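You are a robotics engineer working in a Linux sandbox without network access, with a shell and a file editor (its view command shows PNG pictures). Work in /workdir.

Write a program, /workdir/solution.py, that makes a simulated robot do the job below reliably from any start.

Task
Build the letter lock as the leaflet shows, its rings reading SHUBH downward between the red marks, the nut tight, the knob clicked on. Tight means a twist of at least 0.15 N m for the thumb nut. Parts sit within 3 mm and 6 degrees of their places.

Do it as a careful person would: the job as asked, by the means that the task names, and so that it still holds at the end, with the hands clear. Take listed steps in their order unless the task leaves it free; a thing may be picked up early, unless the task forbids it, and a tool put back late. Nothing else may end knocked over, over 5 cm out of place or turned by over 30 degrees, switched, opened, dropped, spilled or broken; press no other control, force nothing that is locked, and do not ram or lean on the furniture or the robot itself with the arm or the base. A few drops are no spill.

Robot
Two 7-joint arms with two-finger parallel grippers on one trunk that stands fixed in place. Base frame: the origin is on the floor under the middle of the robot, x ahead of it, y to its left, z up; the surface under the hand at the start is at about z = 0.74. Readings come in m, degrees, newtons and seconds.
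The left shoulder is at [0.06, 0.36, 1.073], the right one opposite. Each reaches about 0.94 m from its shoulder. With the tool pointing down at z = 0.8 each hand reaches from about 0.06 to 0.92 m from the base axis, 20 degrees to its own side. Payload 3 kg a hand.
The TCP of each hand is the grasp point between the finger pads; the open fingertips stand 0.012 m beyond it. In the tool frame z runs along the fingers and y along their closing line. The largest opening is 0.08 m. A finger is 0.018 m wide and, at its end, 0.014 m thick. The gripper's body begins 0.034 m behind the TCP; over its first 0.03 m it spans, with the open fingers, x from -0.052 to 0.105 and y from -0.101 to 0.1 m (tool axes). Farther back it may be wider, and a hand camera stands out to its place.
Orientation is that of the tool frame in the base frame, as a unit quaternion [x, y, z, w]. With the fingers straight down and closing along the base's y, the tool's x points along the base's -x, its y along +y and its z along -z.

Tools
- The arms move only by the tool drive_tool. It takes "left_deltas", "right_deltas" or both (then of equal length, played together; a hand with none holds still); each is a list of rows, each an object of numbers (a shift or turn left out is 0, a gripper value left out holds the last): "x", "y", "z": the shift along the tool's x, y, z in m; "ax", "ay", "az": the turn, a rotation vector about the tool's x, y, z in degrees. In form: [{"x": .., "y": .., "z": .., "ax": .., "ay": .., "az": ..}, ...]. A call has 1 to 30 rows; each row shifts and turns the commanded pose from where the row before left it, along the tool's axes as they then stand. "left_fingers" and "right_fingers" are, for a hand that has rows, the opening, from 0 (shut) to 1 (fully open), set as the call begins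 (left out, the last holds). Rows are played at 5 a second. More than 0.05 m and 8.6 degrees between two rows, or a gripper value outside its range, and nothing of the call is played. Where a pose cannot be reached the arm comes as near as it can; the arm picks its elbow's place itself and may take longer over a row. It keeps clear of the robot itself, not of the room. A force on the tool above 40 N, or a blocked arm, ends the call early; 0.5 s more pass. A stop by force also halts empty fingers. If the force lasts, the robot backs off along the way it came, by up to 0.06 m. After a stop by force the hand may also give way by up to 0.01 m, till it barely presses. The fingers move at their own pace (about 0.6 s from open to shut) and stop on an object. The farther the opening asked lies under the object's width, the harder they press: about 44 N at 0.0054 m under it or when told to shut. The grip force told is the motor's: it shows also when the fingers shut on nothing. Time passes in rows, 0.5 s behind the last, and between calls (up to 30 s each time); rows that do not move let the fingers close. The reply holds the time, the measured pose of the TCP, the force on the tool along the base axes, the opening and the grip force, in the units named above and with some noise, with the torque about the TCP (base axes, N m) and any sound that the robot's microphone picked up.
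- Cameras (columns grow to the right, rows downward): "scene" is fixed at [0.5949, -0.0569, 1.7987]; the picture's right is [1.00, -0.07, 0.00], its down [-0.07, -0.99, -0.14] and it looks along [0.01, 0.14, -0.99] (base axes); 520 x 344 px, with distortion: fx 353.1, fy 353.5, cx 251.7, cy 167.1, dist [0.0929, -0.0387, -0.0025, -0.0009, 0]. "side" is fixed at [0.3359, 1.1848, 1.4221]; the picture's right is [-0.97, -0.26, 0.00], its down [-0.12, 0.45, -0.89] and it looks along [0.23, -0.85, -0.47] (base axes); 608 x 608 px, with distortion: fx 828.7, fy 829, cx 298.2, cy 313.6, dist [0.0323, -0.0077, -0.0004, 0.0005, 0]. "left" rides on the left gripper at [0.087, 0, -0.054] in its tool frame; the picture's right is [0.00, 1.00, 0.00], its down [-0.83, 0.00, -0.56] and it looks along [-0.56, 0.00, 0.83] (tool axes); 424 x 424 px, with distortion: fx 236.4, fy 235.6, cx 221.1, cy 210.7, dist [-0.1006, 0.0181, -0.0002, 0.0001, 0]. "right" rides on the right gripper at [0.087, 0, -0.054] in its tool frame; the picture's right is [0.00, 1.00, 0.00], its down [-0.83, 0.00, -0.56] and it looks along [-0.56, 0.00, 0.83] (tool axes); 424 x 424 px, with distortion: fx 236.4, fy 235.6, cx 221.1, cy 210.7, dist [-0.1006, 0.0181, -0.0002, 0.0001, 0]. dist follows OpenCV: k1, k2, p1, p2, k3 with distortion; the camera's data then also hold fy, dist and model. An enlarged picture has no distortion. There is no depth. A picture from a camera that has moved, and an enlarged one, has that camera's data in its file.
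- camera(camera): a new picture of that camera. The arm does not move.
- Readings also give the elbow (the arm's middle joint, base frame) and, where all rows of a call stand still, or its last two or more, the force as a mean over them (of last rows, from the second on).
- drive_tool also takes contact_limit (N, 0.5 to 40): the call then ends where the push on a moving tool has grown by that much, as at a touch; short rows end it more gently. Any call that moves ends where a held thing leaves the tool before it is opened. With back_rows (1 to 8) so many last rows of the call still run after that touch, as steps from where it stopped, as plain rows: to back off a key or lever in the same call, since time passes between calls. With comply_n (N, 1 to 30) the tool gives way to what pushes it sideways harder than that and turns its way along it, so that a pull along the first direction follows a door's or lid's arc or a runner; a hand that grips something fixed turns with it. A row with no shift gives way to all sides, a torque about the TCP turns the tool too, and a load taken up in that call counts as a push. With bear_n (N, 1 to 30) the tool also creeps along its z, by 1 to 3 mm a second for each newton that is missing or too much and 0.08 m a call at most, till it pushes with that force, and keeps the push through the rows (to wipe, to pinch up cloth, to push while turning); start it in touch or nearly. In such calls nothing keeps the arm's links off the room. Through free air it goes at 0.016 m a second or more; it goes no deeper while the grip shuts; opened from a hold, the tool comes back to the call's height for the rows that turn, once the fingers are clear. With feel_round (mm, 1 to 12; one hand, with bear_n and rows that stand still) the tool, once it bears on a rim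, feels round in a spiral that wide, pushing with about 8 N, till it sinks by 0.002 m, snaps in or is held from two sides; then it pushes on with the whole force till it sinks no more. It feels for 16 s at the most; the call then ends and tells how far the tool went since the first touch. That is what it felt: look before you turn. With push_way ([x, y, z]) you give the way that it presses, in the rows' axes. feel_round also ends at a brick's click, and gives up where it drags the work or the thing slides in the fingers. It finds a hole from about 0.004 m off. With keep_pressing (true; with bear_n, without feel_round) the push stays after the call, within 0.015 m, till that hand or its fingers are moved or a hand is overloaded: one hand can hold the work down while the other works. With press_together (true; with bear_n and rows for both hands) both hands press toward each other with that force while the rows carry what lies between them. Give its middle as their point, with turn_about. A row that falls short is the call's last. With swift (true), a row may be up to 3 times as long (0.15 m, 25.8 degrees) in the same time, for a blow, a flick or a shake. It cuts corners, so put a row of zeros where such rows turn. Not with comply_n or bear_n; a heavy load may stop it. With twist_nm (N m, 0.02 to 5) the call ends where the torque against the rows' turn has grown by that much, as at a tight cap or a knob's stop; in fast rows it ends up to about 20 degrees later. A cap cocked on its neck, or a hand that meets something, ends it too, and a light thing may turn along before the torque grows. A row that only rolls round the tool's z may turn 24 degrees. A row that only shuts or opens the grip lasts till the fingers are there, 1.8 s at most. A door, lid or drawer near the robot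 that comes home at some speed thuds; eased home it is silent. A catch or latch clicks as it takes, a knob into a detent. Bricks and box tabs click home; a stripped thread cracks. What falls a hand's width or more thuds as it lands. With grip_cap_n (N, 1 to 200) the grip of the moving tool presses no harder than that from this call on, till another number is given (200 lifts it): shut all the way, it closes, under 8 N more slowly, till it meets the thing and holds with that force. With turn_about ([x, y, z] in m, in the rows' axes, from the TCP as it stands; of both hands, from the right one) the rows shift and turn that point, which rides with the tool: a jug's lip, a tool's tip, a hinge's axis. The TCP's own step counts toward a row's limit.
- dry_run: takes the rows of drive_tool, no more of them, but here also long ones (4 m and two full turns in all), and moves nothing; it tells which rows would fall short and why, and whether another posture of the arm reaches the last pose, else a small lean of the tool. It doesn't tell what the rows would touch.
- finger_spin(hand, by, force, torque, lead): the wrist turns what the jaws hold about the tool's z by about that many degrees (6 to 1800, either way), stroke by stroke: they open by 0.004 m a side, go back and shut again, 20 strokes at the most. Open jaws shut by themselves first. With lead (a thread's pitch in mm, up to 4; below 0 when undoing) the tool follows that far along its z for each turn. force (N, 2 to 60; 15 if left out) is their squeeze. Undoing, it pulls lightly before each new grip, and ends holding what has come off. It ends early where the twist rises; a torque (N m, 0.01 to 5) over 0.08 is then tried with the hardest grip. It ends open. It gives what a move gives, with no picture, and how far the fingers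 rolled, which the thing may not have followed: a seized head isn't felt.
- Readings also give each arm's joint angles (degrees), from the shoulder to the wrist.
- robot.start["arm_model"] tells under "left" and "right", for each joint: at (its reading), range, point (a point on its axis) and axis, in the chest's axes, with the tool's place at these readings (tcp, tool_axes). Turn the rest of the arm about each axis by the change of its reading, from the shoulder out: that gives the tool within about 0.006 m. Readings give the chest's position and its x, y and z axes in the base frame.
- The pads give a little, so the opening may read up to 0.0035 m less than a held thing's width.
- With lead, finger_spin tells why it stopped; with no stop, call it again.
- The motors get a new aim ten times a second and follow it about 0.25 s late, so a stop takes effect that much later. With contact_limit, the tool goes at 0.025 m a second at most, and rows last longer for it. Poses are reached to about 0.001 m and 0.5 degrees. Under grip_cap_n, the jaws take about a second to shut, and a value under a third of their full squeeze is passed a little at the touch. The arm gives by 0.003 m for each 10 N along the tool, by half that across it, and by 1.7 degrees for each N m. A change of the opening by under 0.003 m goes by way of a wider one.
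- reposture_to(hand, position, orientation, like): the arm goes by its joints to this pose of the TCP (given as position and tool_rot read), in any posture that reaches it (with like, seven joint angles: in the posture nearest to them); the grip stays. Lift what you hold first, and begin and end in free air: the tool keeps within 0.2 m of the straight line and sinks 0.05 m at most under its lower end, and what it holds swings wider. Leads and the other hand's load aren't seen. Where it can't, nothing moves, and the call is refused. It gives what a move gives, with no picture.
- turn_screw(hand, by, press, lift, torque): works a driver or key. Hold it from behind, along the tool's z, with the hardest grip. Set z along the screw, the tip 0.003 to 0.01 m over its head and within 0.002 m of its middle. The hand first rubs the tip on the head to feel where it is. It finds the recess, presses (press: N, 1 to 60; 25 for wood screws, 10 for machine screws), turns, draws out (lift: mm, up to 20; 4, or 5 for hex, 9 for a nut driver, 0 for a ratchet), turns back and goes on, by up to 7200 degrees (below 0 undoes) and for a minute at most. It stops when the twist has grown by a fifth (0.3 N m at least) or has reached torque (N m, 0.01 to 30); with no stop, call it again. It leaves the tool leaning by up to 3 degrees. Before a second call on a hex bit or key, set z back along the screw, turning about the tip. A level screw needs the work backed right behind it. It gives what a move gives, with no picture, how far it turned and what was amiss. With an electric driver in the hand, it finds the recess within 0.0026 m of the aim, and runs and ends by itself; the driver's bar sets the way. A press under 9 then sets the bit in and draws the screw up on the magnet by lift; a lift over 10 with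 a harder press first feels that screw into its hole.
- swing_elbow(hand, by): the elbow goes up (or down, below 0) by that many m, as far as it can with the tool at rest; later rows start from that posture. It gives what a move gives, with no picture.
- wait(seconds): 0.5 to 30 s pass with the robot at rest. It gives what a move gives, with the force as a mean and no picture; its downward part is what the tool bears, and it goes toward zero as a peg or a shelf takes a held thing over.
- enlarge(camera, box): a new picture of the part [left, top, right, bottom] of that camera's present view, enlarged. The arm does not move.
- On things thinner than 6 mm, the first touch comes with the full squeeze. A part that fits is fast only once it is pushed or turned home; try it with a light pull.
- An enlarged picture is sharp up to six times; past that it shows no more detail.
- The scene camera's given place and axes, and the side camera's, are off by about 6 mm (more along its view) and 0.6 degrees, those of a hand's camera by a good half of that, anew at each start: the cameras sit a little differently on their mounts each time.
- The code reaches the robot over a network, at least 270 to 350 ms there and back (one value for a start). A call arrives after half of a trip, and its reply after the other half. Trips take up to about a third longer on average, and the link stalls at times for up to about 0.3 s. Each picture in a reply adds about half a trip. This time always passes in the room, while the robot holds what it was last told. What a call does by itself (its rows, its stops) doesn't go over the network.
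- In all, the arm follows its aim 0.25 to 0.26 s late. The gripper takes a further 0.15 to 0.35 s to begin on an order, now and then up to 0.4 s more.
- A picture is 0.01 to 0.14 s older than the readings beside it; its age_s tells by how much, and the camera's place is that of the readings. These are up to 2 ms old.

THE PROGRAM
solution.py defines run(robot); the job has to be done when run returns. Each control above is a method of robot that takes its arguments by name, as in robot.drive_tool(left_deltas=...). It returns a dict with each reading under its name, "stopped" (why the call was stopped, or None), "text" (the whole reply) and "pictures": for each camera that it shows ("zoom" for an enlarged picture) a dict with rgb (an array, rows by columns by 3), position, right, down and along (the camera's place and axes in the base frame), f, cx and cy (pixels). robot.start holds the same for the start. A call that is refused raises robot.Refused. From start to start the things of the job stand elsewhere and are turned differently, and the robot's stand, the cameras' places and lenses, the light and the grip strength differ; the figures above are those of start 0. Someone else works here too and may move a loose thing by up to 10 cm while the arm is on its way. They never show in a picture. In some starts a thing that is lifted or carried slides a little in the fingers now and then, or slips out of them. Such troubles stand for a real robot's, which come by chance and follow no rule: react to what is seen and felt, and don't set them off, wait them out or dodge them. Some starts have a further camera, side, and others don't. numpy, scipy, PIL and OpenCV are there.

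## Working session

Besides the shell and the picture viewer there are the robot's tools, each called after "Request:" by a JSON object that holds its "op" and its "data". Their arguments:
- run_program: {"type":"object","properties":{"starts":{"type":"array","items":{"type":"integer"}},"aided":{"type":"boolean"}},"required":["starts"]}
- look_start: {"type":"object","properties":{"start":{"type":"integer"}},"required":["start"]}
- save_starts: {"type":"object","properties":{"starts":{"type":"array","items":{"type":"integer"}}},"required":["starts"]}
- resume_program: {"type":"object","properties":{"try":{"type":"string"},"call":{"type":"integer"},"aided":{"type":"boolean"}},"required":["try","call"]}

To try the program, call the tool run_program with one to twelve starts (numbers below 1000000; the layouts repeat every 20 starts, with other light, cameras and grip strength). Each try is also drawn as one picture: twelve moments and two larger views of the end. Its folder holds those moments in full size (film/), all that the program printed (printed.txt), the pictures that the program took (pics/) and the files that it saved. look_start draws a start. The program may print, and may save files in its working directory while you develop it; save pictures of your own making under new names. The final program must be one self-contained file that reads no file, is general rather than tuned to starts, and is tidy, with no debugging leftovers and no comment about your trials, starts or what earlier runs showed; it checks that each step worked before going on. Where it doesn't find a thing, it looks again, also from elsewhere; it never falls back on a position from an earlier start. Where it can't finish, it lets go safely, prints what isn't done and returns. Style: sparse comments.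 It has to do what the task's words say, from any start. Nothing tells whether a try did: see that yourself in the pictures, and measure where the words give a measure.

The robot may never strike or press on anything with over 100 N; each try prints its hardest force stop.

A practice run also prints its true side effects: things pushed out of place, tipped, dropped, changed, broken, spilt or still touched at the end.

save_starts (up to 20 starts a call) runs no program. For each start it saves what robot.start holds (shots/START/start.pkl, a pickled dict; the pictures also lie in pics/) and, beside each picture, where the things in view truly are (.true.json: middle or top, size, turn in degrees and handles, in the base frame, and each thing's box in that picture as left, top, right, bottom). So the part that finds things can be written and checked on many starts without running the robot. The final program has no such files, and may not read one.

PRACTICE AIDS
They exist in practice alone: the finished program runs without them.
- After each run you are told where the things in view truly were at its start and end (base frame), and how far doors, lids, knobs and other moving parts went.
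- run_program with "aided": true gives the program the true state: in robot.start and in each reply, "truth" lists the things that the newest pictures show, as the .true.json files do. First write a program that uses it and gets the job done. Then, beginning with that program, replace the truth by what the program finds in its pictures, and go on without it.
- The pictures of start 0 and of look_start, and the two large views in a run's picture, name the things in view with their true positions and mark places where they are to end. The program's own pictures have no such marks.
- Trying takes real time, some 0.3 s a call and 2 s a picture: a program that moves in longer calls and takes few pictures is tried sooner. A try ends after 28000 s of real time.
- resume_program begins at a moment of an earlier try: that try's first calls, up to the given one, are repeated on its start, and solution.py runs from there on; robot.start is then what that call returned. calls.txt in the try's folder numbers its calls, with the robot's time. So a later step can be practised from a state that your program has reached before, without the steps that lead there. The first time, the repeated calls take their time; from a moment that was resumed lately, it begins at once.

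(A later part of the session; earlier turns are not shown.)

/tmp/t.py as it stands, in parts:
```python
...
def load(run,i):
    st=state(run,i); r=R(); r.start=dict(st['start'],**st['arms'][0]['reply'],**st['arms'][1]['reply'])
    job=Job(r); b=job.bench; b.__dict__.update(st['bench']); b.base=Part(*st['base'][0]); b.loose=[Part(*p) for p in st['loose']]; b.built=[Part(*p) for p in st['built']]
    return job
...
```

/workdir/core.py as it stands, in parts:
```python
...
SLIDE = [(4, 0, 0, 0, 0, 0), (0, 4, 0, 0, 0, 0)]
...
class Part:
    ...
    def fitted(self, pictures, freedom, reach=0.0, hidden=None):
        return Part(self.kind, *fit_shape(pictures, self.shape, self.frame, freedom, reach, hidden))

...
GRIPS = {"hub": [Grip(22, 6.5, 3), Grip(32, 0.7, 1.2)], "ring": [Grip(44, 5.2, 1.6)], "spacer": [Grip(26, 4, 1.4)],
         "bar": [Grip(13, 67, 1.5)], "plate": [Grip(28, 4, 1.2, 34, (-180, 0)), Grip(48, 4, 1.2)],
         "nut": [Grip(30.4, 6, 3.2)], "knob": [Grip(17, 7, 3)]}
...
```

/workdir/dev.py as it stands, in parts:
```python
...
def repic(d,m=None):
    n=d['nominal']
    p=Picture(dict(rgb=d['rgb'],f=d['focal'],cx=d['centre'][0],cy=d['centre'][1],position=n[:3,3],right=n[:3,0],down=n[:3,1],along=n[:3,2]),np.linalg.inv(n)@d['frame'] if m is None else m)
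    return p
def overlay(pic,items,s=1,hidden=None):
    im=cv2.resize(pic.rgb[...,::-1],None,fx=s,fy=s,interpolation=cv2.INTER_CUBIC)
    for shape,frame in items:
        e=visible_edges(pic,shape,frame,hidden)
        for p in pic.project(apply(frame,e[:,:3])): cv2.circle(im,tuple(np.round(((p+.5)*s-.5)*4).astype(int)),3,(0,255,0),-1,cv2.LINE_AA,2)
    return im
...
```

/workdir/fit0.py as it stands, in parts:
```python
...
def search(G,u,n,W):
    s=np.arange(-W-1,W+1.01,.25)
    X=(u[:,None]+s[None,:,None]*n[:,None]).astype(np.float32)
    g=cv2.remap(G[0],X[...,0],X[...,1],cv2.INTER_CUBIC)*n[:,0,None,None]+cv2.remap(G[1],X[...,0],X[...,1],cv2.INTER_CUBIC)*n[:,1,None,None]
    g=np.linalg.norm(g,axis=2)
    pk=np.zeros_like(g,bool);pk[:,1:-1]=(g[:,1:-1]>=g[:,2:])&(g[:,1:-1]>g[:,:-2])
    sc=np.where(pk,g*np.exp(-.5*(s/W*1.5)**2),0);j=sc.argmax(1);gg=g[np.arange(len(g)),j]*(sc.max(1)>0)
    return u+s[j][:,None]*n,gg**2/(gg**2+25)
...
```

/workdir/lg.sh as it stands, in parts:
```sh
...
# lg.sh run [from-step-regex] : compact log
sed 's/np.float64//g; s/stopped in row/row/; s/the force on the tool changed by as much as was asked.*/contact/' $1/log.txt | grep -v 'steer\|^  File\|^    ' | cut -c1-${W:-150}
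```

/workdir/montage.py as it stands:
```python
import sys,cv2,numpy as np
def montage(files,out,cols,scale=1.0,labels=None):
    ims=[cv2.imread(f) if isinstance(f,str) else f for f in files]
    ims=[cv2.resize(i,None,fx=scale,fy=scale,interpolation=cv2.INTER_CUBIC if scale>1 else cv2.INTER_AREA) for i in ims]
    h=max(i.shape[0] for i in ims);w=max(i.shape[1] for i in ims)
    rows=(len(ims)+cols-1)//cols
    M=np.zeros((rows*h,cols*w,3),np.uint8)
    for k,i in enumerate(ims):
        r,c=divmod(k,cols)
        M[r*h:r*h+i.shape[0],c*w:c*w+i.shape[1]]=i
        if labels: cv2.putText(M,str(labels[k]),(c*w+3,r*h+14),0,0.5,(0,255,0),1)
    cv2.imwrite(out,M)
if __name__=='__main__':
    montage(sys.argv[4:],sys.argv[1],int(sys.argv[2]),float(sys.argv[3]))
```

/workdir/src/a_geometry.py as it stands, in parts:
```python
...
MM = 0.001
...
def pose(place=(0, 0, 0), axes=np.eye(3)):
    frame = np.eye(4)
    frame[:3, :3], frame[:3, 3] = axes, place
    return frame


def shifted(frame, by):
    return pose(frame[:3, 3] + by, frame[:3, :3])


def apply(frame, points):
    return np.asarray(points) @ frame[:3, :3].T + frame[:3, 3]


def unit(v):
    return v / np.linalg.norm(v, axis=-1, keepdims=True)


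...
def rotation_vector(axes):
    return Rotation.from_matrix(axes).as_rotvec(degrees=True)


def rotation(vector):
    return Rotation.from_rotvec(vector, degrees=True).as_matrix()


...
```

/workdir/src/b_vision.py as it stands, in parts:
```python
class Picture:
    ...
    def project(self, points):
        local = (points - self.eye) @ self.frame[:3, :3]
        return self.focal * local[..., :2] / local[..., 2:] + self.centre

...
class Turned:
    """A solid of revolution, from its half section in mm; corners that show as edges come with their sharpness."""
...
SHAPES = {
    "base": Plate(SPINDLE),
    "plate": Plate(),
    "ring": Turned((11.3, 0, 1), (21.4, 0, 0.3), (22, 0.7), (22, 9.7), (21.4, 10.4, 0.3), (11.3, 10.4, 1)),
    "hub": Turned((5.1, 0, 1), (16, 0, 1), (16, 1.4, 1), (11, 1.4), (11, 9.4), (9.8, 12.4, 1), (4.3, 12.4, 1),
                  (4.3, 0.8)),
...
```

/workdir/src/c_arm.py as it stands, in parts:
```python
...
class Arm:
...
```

```bash
cd /workdir && for r in runs/012_* runs/014_* runs/015_*; do sed 's/np.float64//g' $r/log.txt | awk -v r=$r '/== step 11/{f=1} /== step 12/{f=0} f && /pick|hold|SLID|lower/{print substr(r,6), $0}' | head -5 | cut -c1-130; done; python3 - <<'E'
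import sys; sys.path.insert(0,'/workdir')
from dev import *
ims=[cv2.imread(f) for f in sorted(glob.glob('/workdir/runs/015_start23/fit_0538_*.jpg'))]
montage([cv2.resize(i,(600,600)) for i in ims],'/workdir/v/m.png',2)
E
```

```text
012_start2  429 1020.4 pick bar right 95.00 0 [0.3 0.3 0.1] 0.66
012_start2  438 1037.2 hold [ 1.6 -0.6  0. ] 0.54 12.20 TRUE fwd 0.5 side -0.4 up -1.0 tilt 1
012_start2  445 1054.8 lower [-0.   0.3  6.8] [ 0.6 -0.7 -0.5]
012_start2  449 1064.3 lower [ 0.4  0.1 -0.1] [ 0.1 -1.4  0.2]
012_start4  449 1069.9 pick bar right -105.00 40 [ 0.1 -1.9 -6.8] 0.61
012_start4  458 1086.1 hold [0.7 1.4 0. ] 0.29 12.30 TRUE fwd 1.2 side 0.0 up -0.6 tilt 0
012_start4  458 1086.1 SLID [ 1.   0.5 -5.8] [0.5 0.  0. ] 0.50
012_start4  465 1104.5 lower [-0.   0.3  1.6] [-0.3 -0.4 -0.6]
012_start5  454 1103.6 pick bar right -95.00 15 [ 0.  -0.1  0.3] 0.51
012_start5  463 1120.1 hold [ 0.1 -2.1  0. ] 0.52 12.50 TRUE fwd -0.8 side -0.1 up 0.0 tilt 1
012_start5  463 1120.1 SLID [-0.3 -0.2  0.8] [0.6 0.1 0. ] 0.61
012_start5  469 1137.5 lower [ 1.2 -1.4  6.3] [-0.2  1.1 -0.2]
012_start5  471 1141.2 lower [ 2.  -1.   6.9] [-0.6 -0.1 -0.2]
012_start6  453 1064.5 pick bar right -100.00 40 [-0.4 -1.3 -5.2] 0.60
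012_start6  462 1082.0 hold [0.5 1.5 0. ] 0.33 12.10 TRUE fwd 1.5 side 0.3 up -0.2 tilt 0
012_start6  462 1082.0 SLID [ 0.6  0.2 -2.5] [-0.3  0.  -0. ] 0.55
012_start6  470 1102.0 lower [-0.  -0.1 -1.4] [-0.3 -0.9 -0.3]
012_start7  449 1062.2 pick bar right 105.00 0 [0.7 0.2 0.5] 0.57
012_start7  458 1079.4 hold [0.4 1.1 0. ] 0.49 12.50 TRUE fwd -0.1 side -0.2 up -0.8 tilt 1
012_start7  466 1101.4 lower [-0.3  0.1 -0.3] [-0.5  1.3 -0.2]
012_start9  445 1056.4 pick bar right 90.00 0 [ 0.8 -0.1  0.4] 0.70
012_start9  454 1074.8 hold [0.2 0.7 0. ] 0.55 12.40 TRUE fwd 0.4 side 0.2 up -0.4 tilt 0
012_start9  462 1094.6 lower [ 0.2  0.5 -0. ] [1.2 0.4 0. ]
014_start0  632 1569.9 pick bar right -85.00 40 [ 0.4 -1.4 -4. ] 0.58 cost 4.53
014_start0  641 1586.3 hold [1.3 0.3 0. ] 0.61 12.30 TRUE fwd 1.3 side 0.4 up -1.1 tilt 0
014_start0  649 1606.0 lower [-0.3 -0.1 -0.5] [ 1.   0.  -0.3]
014_start10  441 1047.0 pick bar right 80.00 0 [0.2 0.3 0.9] 0.99 cost 4.21
014_start10  450 1063.9 hold [0.2 0.7 0. ] 0.57 12.60 TRUE fwd 0.2 side -0.1 up -0.2 tilt 0
014_start10  450 1063.9 SLID [-0.3 -1.3  0.7] [-0.8  0.1 -0. ] 0.87
014_start10  458 1083.5 lower [0.5 1.  2.4] [ 0.5 -0.8 -1.1]
014_start19  508 1238.3 pick bar right -115.00 40 [-0.3 -1.  -2.9] 0.77 cost 4.66
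014_start19  517 1254.5 hold [-0.6  1.1  0. ] 0.60 12.40 TRUE fwd 0.9 side -0.1 up -0.5 tilt 0
014_start19  517 1254.5 SLID [-0.8  0.3 -3.1] [ 0.3 -0.  -0. ] 0.78
014_start19  525 1275.0 lower [ 0.3 -0.1 -0.2] [-1.1 -0.4 -1. ]
014_start2  457 1071.0 pick bar right 70.00 0 [-0.   0.3  0.5] 1.10 cost 4.22
014_start2  466 1088.0 hold [-0.1 -0.7  0. ] 0.85 12.30 TRUE fwd 0.6 side -0.1 up -0.8 tilt 0
014_start2  474 1108.5 lower [ 0.3  0.4 -0.1] [0.5 0.6 0.6]
014_start3  486 1126.1 pick bar right 95.00 0 [ 0.6 -0.3  1.1] 0.99 cost 4.09
014_start3  495 1142.6 hold [1.4 1.3 0. ] 0.56 12.20 TRUE fwd -0.0 side -0.1 up -0.1 tilt 0
014_start3  495 1142.6 SLID [ 1.8 -2.4  1.5] [-0.8 -0.1  0. ] 0.86
014_start3  501 1158.6 lower [-0.4 -0.4  8.9] [-0.3 -0.9  2.1]
014_start3  503 1163.1 lower [ 1.2 -0.8  9. ] [-0.3 -1.   0.9]
014_start8  553 1415.2 pick bar right 160.00 40 [-1.4  1.6 -6.4] 0.96 cost 6.47
014_start8  563 1439.0 hold [-1.   2.5  0. ] 0.69 12.30 TRUE fwd 2.0 side -0.3 up 0.1 tilt 1
014_start8  563 1439.0 SLID [-0.9  4.1 -0.5] [ 1.2 -0.1  0. ] 0.80
014_start8  570 1455.9 lower [-0.1 -0.2  7. ] [0.5 0.6 0.4]
014_start8  573 1461.4 lower [ 2.  -0.1  6.8] [-0.4  0.5  0.7]
015_start13  706 1852.1 pick bar right 155.34 135 [ 0.2 -0.9  2.1] 0.91 cost 3.55
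015_start16  508 1198.5 pick bar right -85.00 40 [-0.3 -0.8 -3.2] 0.67 cost 4.43
015_start16  536 1305.8 pick bar right 144.75 -45 [0.6 0.1 0.8] 1.08 cost 4.34
015_start16  562 1370.6 pick bar left -75.00 15 [ 0.9 -2.  -2.7] 0.53 cost 3.72
015_start16  571 1386.2 hold [1. 1. 0.] 0.49 12.40 TRUE fwd 1.0 side -0.1 up -0.0 tilt 1
015_start16  571 1386.2 SLID [0.7 2.3 1. ] [ 0.2  0.  -0. ] 0.68
015_start18  520 1279.7 pick bar right -105.00 40 [ 0.5 -0.8 -2.5] 0.71 cost 4.94
015_start18  529 1296.3 hold [1.1 0.5 0. ] 0.61 12.70 TRUE fwd 0.2 side -0.1 up -0.3 tilt 0
015_start18  537 1316.1 lower [ 0.2 -0.1 -0.4] [-0.5  0.  -0.2]
015_start23  529 1269.5 pick bar right 75.00 0 [ 0.5 -1.2  1.4] 0.95 cost 4.09
015_start23  538 1285.7 hold [0.9 1.1 0. ] 0.53 12.40 TRUE fwd -1.8 side 0.2 up -0.4 tilt 0
015_start23  538 1285.7 SLID [ 0.2 -1.4  1.4] [-0.4  0.1 -0. ] 0.71
015_start23  544 1300.7 lower [-0.1 -0.2  8.8] [0.5 0.  0.8]
015_start23  547 1306.5 lower [-0.   0.8  8.9] [-0.4  0.4  0.7]
015_start31  506 1205.1 pick bar right -90.00 40 [-0.2 -1.1 -2.7] 0.71 cost 4.00
015_start31  515 1222.3 hold [-1.6  0.9  0. ] 0.56 12.70 TRUE fwd 0.7 side -0.2 up -0.6 tilt 0
015_start31  515 1222.3 SLID [-1.2 -0.  -4. ] [ 0.6  0.  -0. ] 0.95
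015_start31  523 1241.5 lower [ 0.3 -0.9  1.9] [-1.7 -0.8  0.1]
015_start37  617 1528.6 pick bar right 75.00 0 [-0.2 -0.6  0.9] 1.05 cost 4.08
015_start37  626 1545.2 hold [-0.2  0.2  0. ] 0.69 12.50 TRUE fwd -0.4 side -0.5 up -0.9 tilt 0
015_start37  634 1565.9 lower [-0.3 -0.   2.3] [ 2.6  1.4 -1.7]
```

View /workdir/v/m.png

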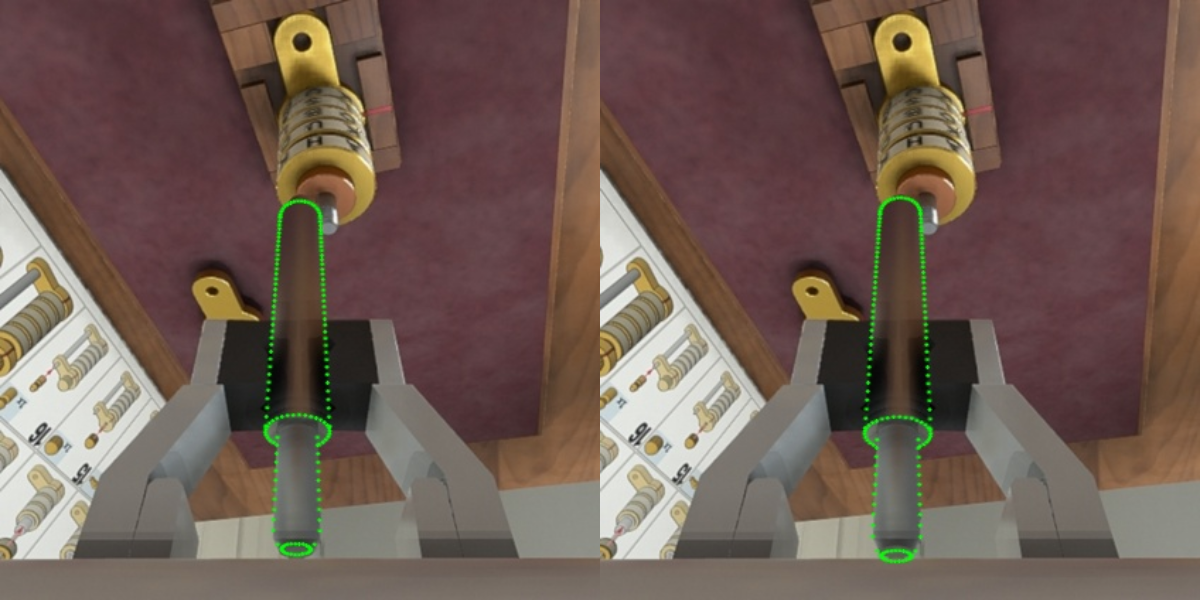

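```bash
cd /workdir && python3 - <<'E'
import re,glob,numpy as np
for r in sorted(glob.glob('runs/01[245]_*')):
    L=open(r+'/log.txt').read().replace('np.float64','').splitlines(); pick=''
    for i,l in enumerate(L):
        if ' pick ' in l: pick=' '.join(l.split()[3:7])
        m=re.search(r'hold \[(.*?)\] (\S+) (\S+) TRUE fwd (\S+) side (\S+) up (\S+) tilt (\d+)',l)
        if m:
            f,s,u,t=map(float,m.groups()[3:])
            nxt=L[i+1] if 'SLID' in L[i+1] else ''
            if max(abs(f),abs(s),abs(u))>1.9 or t>1:
                low=[x.split('lower')[1].split(']')[0] for x in L[i:i+25] if ' lower ' in x][:1]
                print(r[5:],pick,'| fit',m.group(1),m.group(2),'| true',f,s,u,t,'|',nxt[12:],low)
E
```

```text
012_start4 ring left -135.29 40 | fit -0.9 -1.3  0.  0.65 | true 2.1 0.0 -0.2 0.0 |  [' [-0.  -0.2 -0.1']
012_start5 nut right -65.00 0 | fit  0.  -0.7  0.  0.34 | true 2.2 -0.2 1.2 0.0 | SLID [ 0.  -0.6  0.7] [-1.7 -0.8 -0. ] 0.47 [' [-0.4 -1.   1.3']
014_start19 hub right 160.00 40 | fit -0.1 -0.7  0.  0.80 | true -0.1 -0.1 -2.1 2.0 |  [' [ 0.2 -0.6  2.1']
014_start19 knob right 125.00 40 | fit -0.7 -1.2  0.  0.30 | true 0.7 -0.1 -8.4 2.0 | SLID [ 1.9 -4.8  1.1] [-2.4 -1.7 -0. ] 0.56 [' [-0.1 -0.5 -2.4']
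014_start3 ring left 52.04 40 | fit  0.1 -0.9  0.  0.57 | true -0.4 0.1 -3.1 2.0 | SLID [ 0.6 -0.4 -2.4] [-0.3  0.2 -0. ] 1.00 [' [ 1.2 -1.2  1. ']
014_start8 ring left 179.82 40 | fit  0.2 -2.1  0.  0.49 | true 0.1 -0.0 -4.4 1.0 | SLID [ 0.3 -0.4 -4.4] [ 2.6  1.  -0. ] 1.04 [' [-0.2  0.3  0.3']
014_start8 ring left -152.53 40 | fit -1.1 -1.7  0.  0.38 | true 1.1 -0.1 -2.2 4.0 | SLID [-1.1 -1.9 -2.7] [-2.1  1.4  0. ] 0.97 [' [ 0.9 -0.   0.3']
014_start8 bar right 160.00 40 | fit -1.   2.5  0.  0.69 | true 2.0 -0.3 0.1 1.0 | SLID [-0.9  4.1 -0.5] [ 1.2 -0.1  0. ] 0.80 [' [-0.1 -0.2  7. ']
```

```bash
cd /workdir && cat > /tmp/t2.py <<'E'
import sys; sys.path.insert(0,'/workdir')
from dev import *
ims=[]
for r,n,back in (('014_start10',450,(-.3,-1.3,.7)),('014_start3',495,(1.8,-2.4,1.5)),('015_start31',515,(-1.2,0,-4)),('014_start19',517,(-.8,.3,-3.1))):
    d,fr=pickle.load(open(f'/workdir/runs/{r}/fit_{n:04d}.pkl','rb')); pic=repic(d); f=shifted(fr[0],-np.array(back)*MM)
    c=pic.project(apply(f,[0,0,.084])); print(pic.rgb.shape,c,pic.focal,np.linalg.norm(apply(f,[0,0,.084])-pic.eye))
    for frame in (f,fr[0]):
        im=overlay(pic,[(SHAPES['bar'],frame)],3); x,y=(c*3).astype(int); h=230
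        im=cv2.copyMakeBorder(im,h,h,h,h,0)[y:y+2*h,x:x+2*h]; ims.append(im)
montage(ims,'/workdir/v/m.png',4)
E
python3 /tmp/t2.py
```

```text
(424, 424, 3) [213.94 336.66] 290.3 0.09023517981159292
(424, 424, 3) [214.86 330.77] 319.5 0.1004969830030257
(424, 424, 3) [219.71 276.95] 312.0 0.08604431986604626
(424, 424, 3) [209.54 270.9 ] 322.2 0.0888596705372978
```

View /workdir/v/m.png

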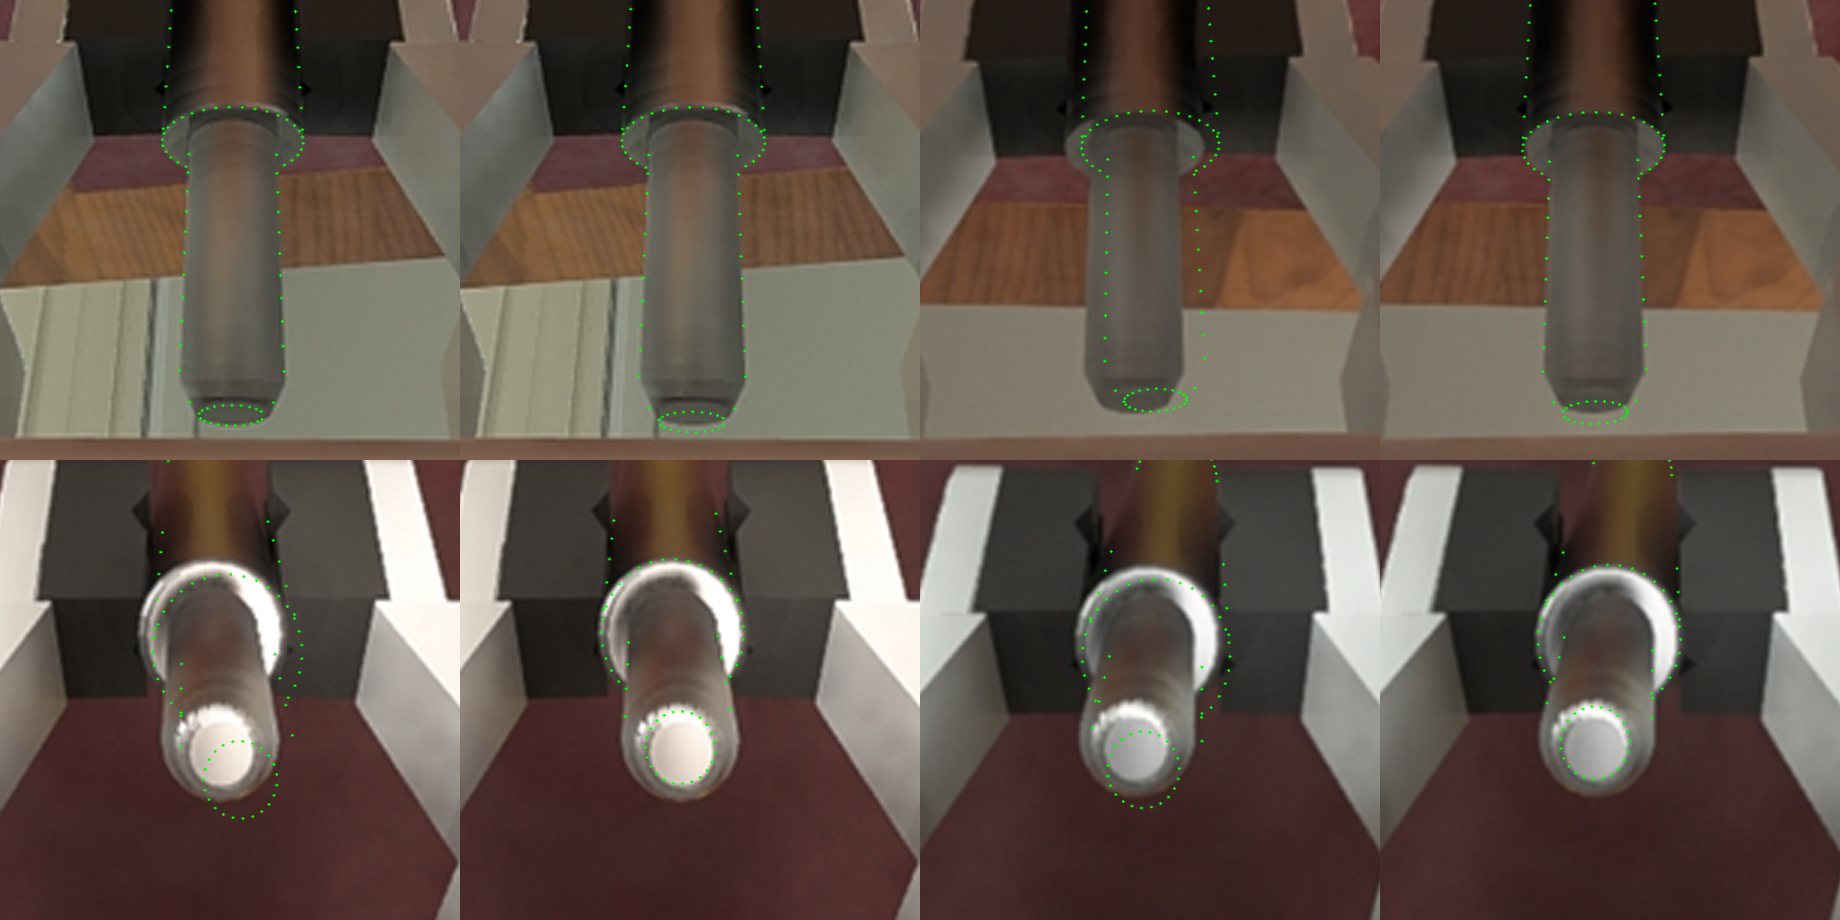

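```bash
cd /workdir && cat > t_hold.py <<'E'
from dev import *
import re
def holds():
    out=[]
    for r in sorted(glob.glob('runs/01[2456789]_*')):
        L=open(r+'/log.txt').read().replace('np.float64','').splitlines()
        for i,l in enumerate(L):
            if ' pick ' in l: kind,lean=l.split()[3],l.split()[6]
            m=re.search(r'hold \[(.*?)\] (\S+) (\S+) TRUE fwd (\S+) side (\S+) up (\S+) tilt (\d+)',l)
            if not m: continue
            n=int(l.split()[0]); f=f'{r}/fit_{n:04d}.pkl'
            if not os.path.exists(f): continue
            d,fr=pickle.load(open(f,'rb')); fr=fr[0]
            if 'SLID' in L[i+1]:
                a,b=[np.array(x.split(),float) for x in re.findall(r'\[(.*?)\]',L[i+1])]
                ex=pose(fr[:3,3]-a*MM,rotation(-b)@fr[:3,:3])
            else: ex=shifted(fr,-np.array(m.group(1).split(),float)*MM)
            out.append((r[5:],n,kind,int(lean),d,ex,np.array(m.groups()[3:],float)))
    return out
def setup(h):
    r,n,kind,lean,d,ex,T=h; pic=repic(d); tool=pic.nominal@np.linalg.inv(Arm.CAMERA); to_tool=np.linalg.inv(tool); w=GRIPS[kind][0].width
    def behind(points):
        x,y,z=apply(to_tool,points).T
        return (np.abs(y)>w/2-0.001)&(np.abs(x+0.008)<0.022)|(z<-0.026-0.39*x)
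    return pic,tool,behind,Part(kind,ex)
def rel(p,e,tool):
    f=unit(tool[:3,0]*[1,1,0]); d=(p.middle-e.middle)/MM; return np.array([d@f,d@tool[:3,1],d[2]])
if __name__=='__main__':
    H=[h for h in holds() if h[2]=='bar']
    for name,sec in dict(old=None,
        new=((0, 0), (2.5, 0, 1), (4, 1.8), (4, 7), (6.5, 7.3, 1), (6.55, 76.5), (6.25, 76.9, 1), (4.05, 77), (4.05, 93.9), (2.35, 95.6, 1), (0, 95.6))).items():
        if sec: SHAPES['bar']=Turned(*sec)
        print(name)
        for h in H:
            pic,tool,behind,e=setup(h); y=tool[:3,1]; f=unit(tool[:3,0]*[1,1,0])
            p=e.fitted([pic],SLIDE,0.002,behind)
            s=e.fitted([pic],[(*(1.5*f),0,0,0),(*y,0,0,0),(0,0,2,0,0,0),(0,0,0,*y)],0.002,behind)
            print(h[0],h[3],h[6],'plain',rel(p,e,tool).round(1),f'{p.clarity:.2f}','free',rel(s,e,tool).round(1),f'{s.clarity:.2f}',f'{rotation_vector(s.frame[:3,:3]@e.frame[:3,:3].T)@y:.1f}')
E
OMP_NUM_THREADS=1 python3 t_hold.py
```

```text
old
012_start2 0 [ 0.5 -0.4 -1.   1. ] plain [ 0.5 -1.5  0. ] 0.75 free [ 2.6 -1.7  1.2] 1.01 0.4
012_start4 40 [ 1.2  0.  -0.6  0. ] plain [2. 1. 0.] 0.55 free [1.5 0.8 1.2] 0.62 0.0
012_start5 15 [-0.8 -0.1  0.   1. ] plain [-2.1 -0.3  0. ] 0.73 free [-0.9 -0.4  0.8] 0.81 0.3
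012_start6 40 [ 1.5  0.3 -0.2  0. ] plain [1.6 0.8 0. ] 0.56 free [ 0.7  0.8 -2.3] 0.68 -0.1
012_start7 0 [-0.1 -0.2 -0.8  1. ] plain [-1.3 -0.6  0. ] 0.51 free [ 1.5 -0.6  1.4] 0.79 0.6
012_start9 0 [ 0.4  0.2 -0.4  0. ] plain [-0.9 -0.2  0. ] 0.58 free [ 1.4 -0.2  1. ] 0.76 0.8
014_start0 40 [ 1.3  0.4 -1.1  0. ] plain [0.2 1.2 0. ] 0.66 free [ 0.3  1.1 -0.1] 0.56 0.1
014_start10 0 [ 0.2 -0.1 -0.2  0. ] plain [-1. -0.  0.] 0.63 free [0.6 0.1 0.7] 0.94 0.7
014_start19 40 [ 0.9 -0.1 -0.5  0. ] plain [ 1.2 -0.6  0. ] 0.62 free [ 0.1 -0.8 -2.9] 0.77 0.2
014_start2 0 [ 0.6 -0.1 -0.8  0. ] plain [ 0.7 -0.1  0. ] 0.89 free [ 1.4 -0.1  0.6] 0.79 0.4
014_start3 0 [-0.  -0.1 -0.1  0. ] plain [-1.2 -1.4  0. ] 0.57 free [ 2.  -1.6  1.6] 0.86 0.6
014_start8 40 [ 2.  -0.3  0.1  1. ] plain [ 2.4 -1.2  0. ] 0.73 free [ 2.7 -1.2  0.7] 0.89 0.1
015_start16 15 [ 1.  -0.1 -0.   1. ] plain [0.6 1.1 0. ] 0.49 free [1.8 1.2 1. ] 0.71 0.2
015_start18 40 [ 0.2 -0.1 -0.3  0. ] plain [0.5 1.1 0. ] 0.57 free [-0.5  1.2 -2.5] 0.60 0.0
015_start23 0 [-1.8  0.2 -0.4  0. ] plain [-1.1 -0.6  0. ] 0.55 free [ 1.  -0.6  1.5] 0.72 0.2
015_start31 40 [ 0.7 -0.2 -0.6  0. ] plain [ 1.  -1.4  0. ] 0.63 free [-0.4 -1.2 -3.6] 0.91 0.5
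015_start37 0 [-0.4 -0.5 -0.9  0. ] plain [-0.1  0.2  0. ] 0.66 free [0.7 0.2 0.8] 0.61 0.4
new
012_start2 0 [ 0.5 -0.4 -1.   1. ] plain [ 1.3 -1.6  0. ] 0.82 free [ 2.9 -1.7  1.2] 0.96 0.0
012_start4 40 [ 1.2  0.  -0.6  0. ] plain [1.7 1.2 0. ] 0.65 free [ 1.2  1.2 -1.6] 0.73 0.1
012_start5 15 [-0.8 -0.1  0.   1. ] plain [-1.5 -0.4  0. ] 0.66 free [ 0.8 -0.5  2.8] 0.70 -0.4
012_start6 40 [ 1.5  0.3 -0.2  0. ] plain [1.5 0.9 0. ] 0.72 free [1.4 0.9 0.2] 0.73 -0.3
012_start7 0 [-0.1 -0.2 -0.8  1. ] plain [-0.7 -0.5  0. ] 0.47 free [ 2.  -0.5  1.6] 0.77 -0.0
012_start9 0 [ 0.4  0.2 -0.4  0. ] plain [-0.4 -0.2  0. ] 0.62 free [ 1.9 -0.2  1.1] 0.62 0.2
014_start0 40 [ 1.3  0.4 -1.1  0. ] plain [0.9 1.7 0. ] 0.52 free [1.  1.2 2.6] 0.56 -0.3
014_start10 0 [ 0.2 -0.1 -0.2  0. ] plain [-0.4 -0.1  0. ] 0.58 free [1.1 0.  0.8] 0.78 0.1
014_start19 40 [ 0.9 -0.1 -0.5  0. ] plain [ 1.1 -0.6  0. ] 0.85 free [ 1.  -0.6 -0. ] 0.84 -0.1
014_start2 0 [ 0.6 -0.1 -0.8  0. ] plain [ 1.2 -0.1  0. ] 0.86 free [ 1.6 -0.2  0.7] 0.68 0.0
014_start3 0 [-0.  -0.1 -0.1  0. ] plain [-0.2 -1.4  0. ] 0.56 free [ 2.4 -1.5  1.7] 0.83 0.0
014_start8 40 [ 2.  -0.3  0.1  1. ] plain [ 2.8 -1.   0. ] 0.99 free [ 3.6 -1.2  3.7] 0.82 -0.4
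015_start16 15 [ 1.  -0.1 -0.   1. ] plain [-0.1  1.1  0. ] 0.52 free [3.6 1.3 3. ] 0.73 -0.7
015_start18 40 [ 0.2 -0.1 -0.3  0. ] plain [0.3 1.  0. ] 0.54 free [0.3 1.  0.4] 0.59 -0.3
015_start23 0 [-1.8  0.2 -0.4  0. ] plain [-0.5 -0.5  0. ] 0.61 free [ 1.5 -0.5  1.6] 0.64 -0.3
015_start31 40 [ 0.7 -0.2 -0.6  0. ] plain [ 0.8 -1.3  0. ] 0.95 free [ 0.6 -1.3 -0.4] 0.99 -0.0
015_start37 0 [-0.4 -0.5 -0.9  0. ] plain [0.5 0.2 0. ] 0.60 free [0.8 0.2 0.7] 0.52 0.2
```

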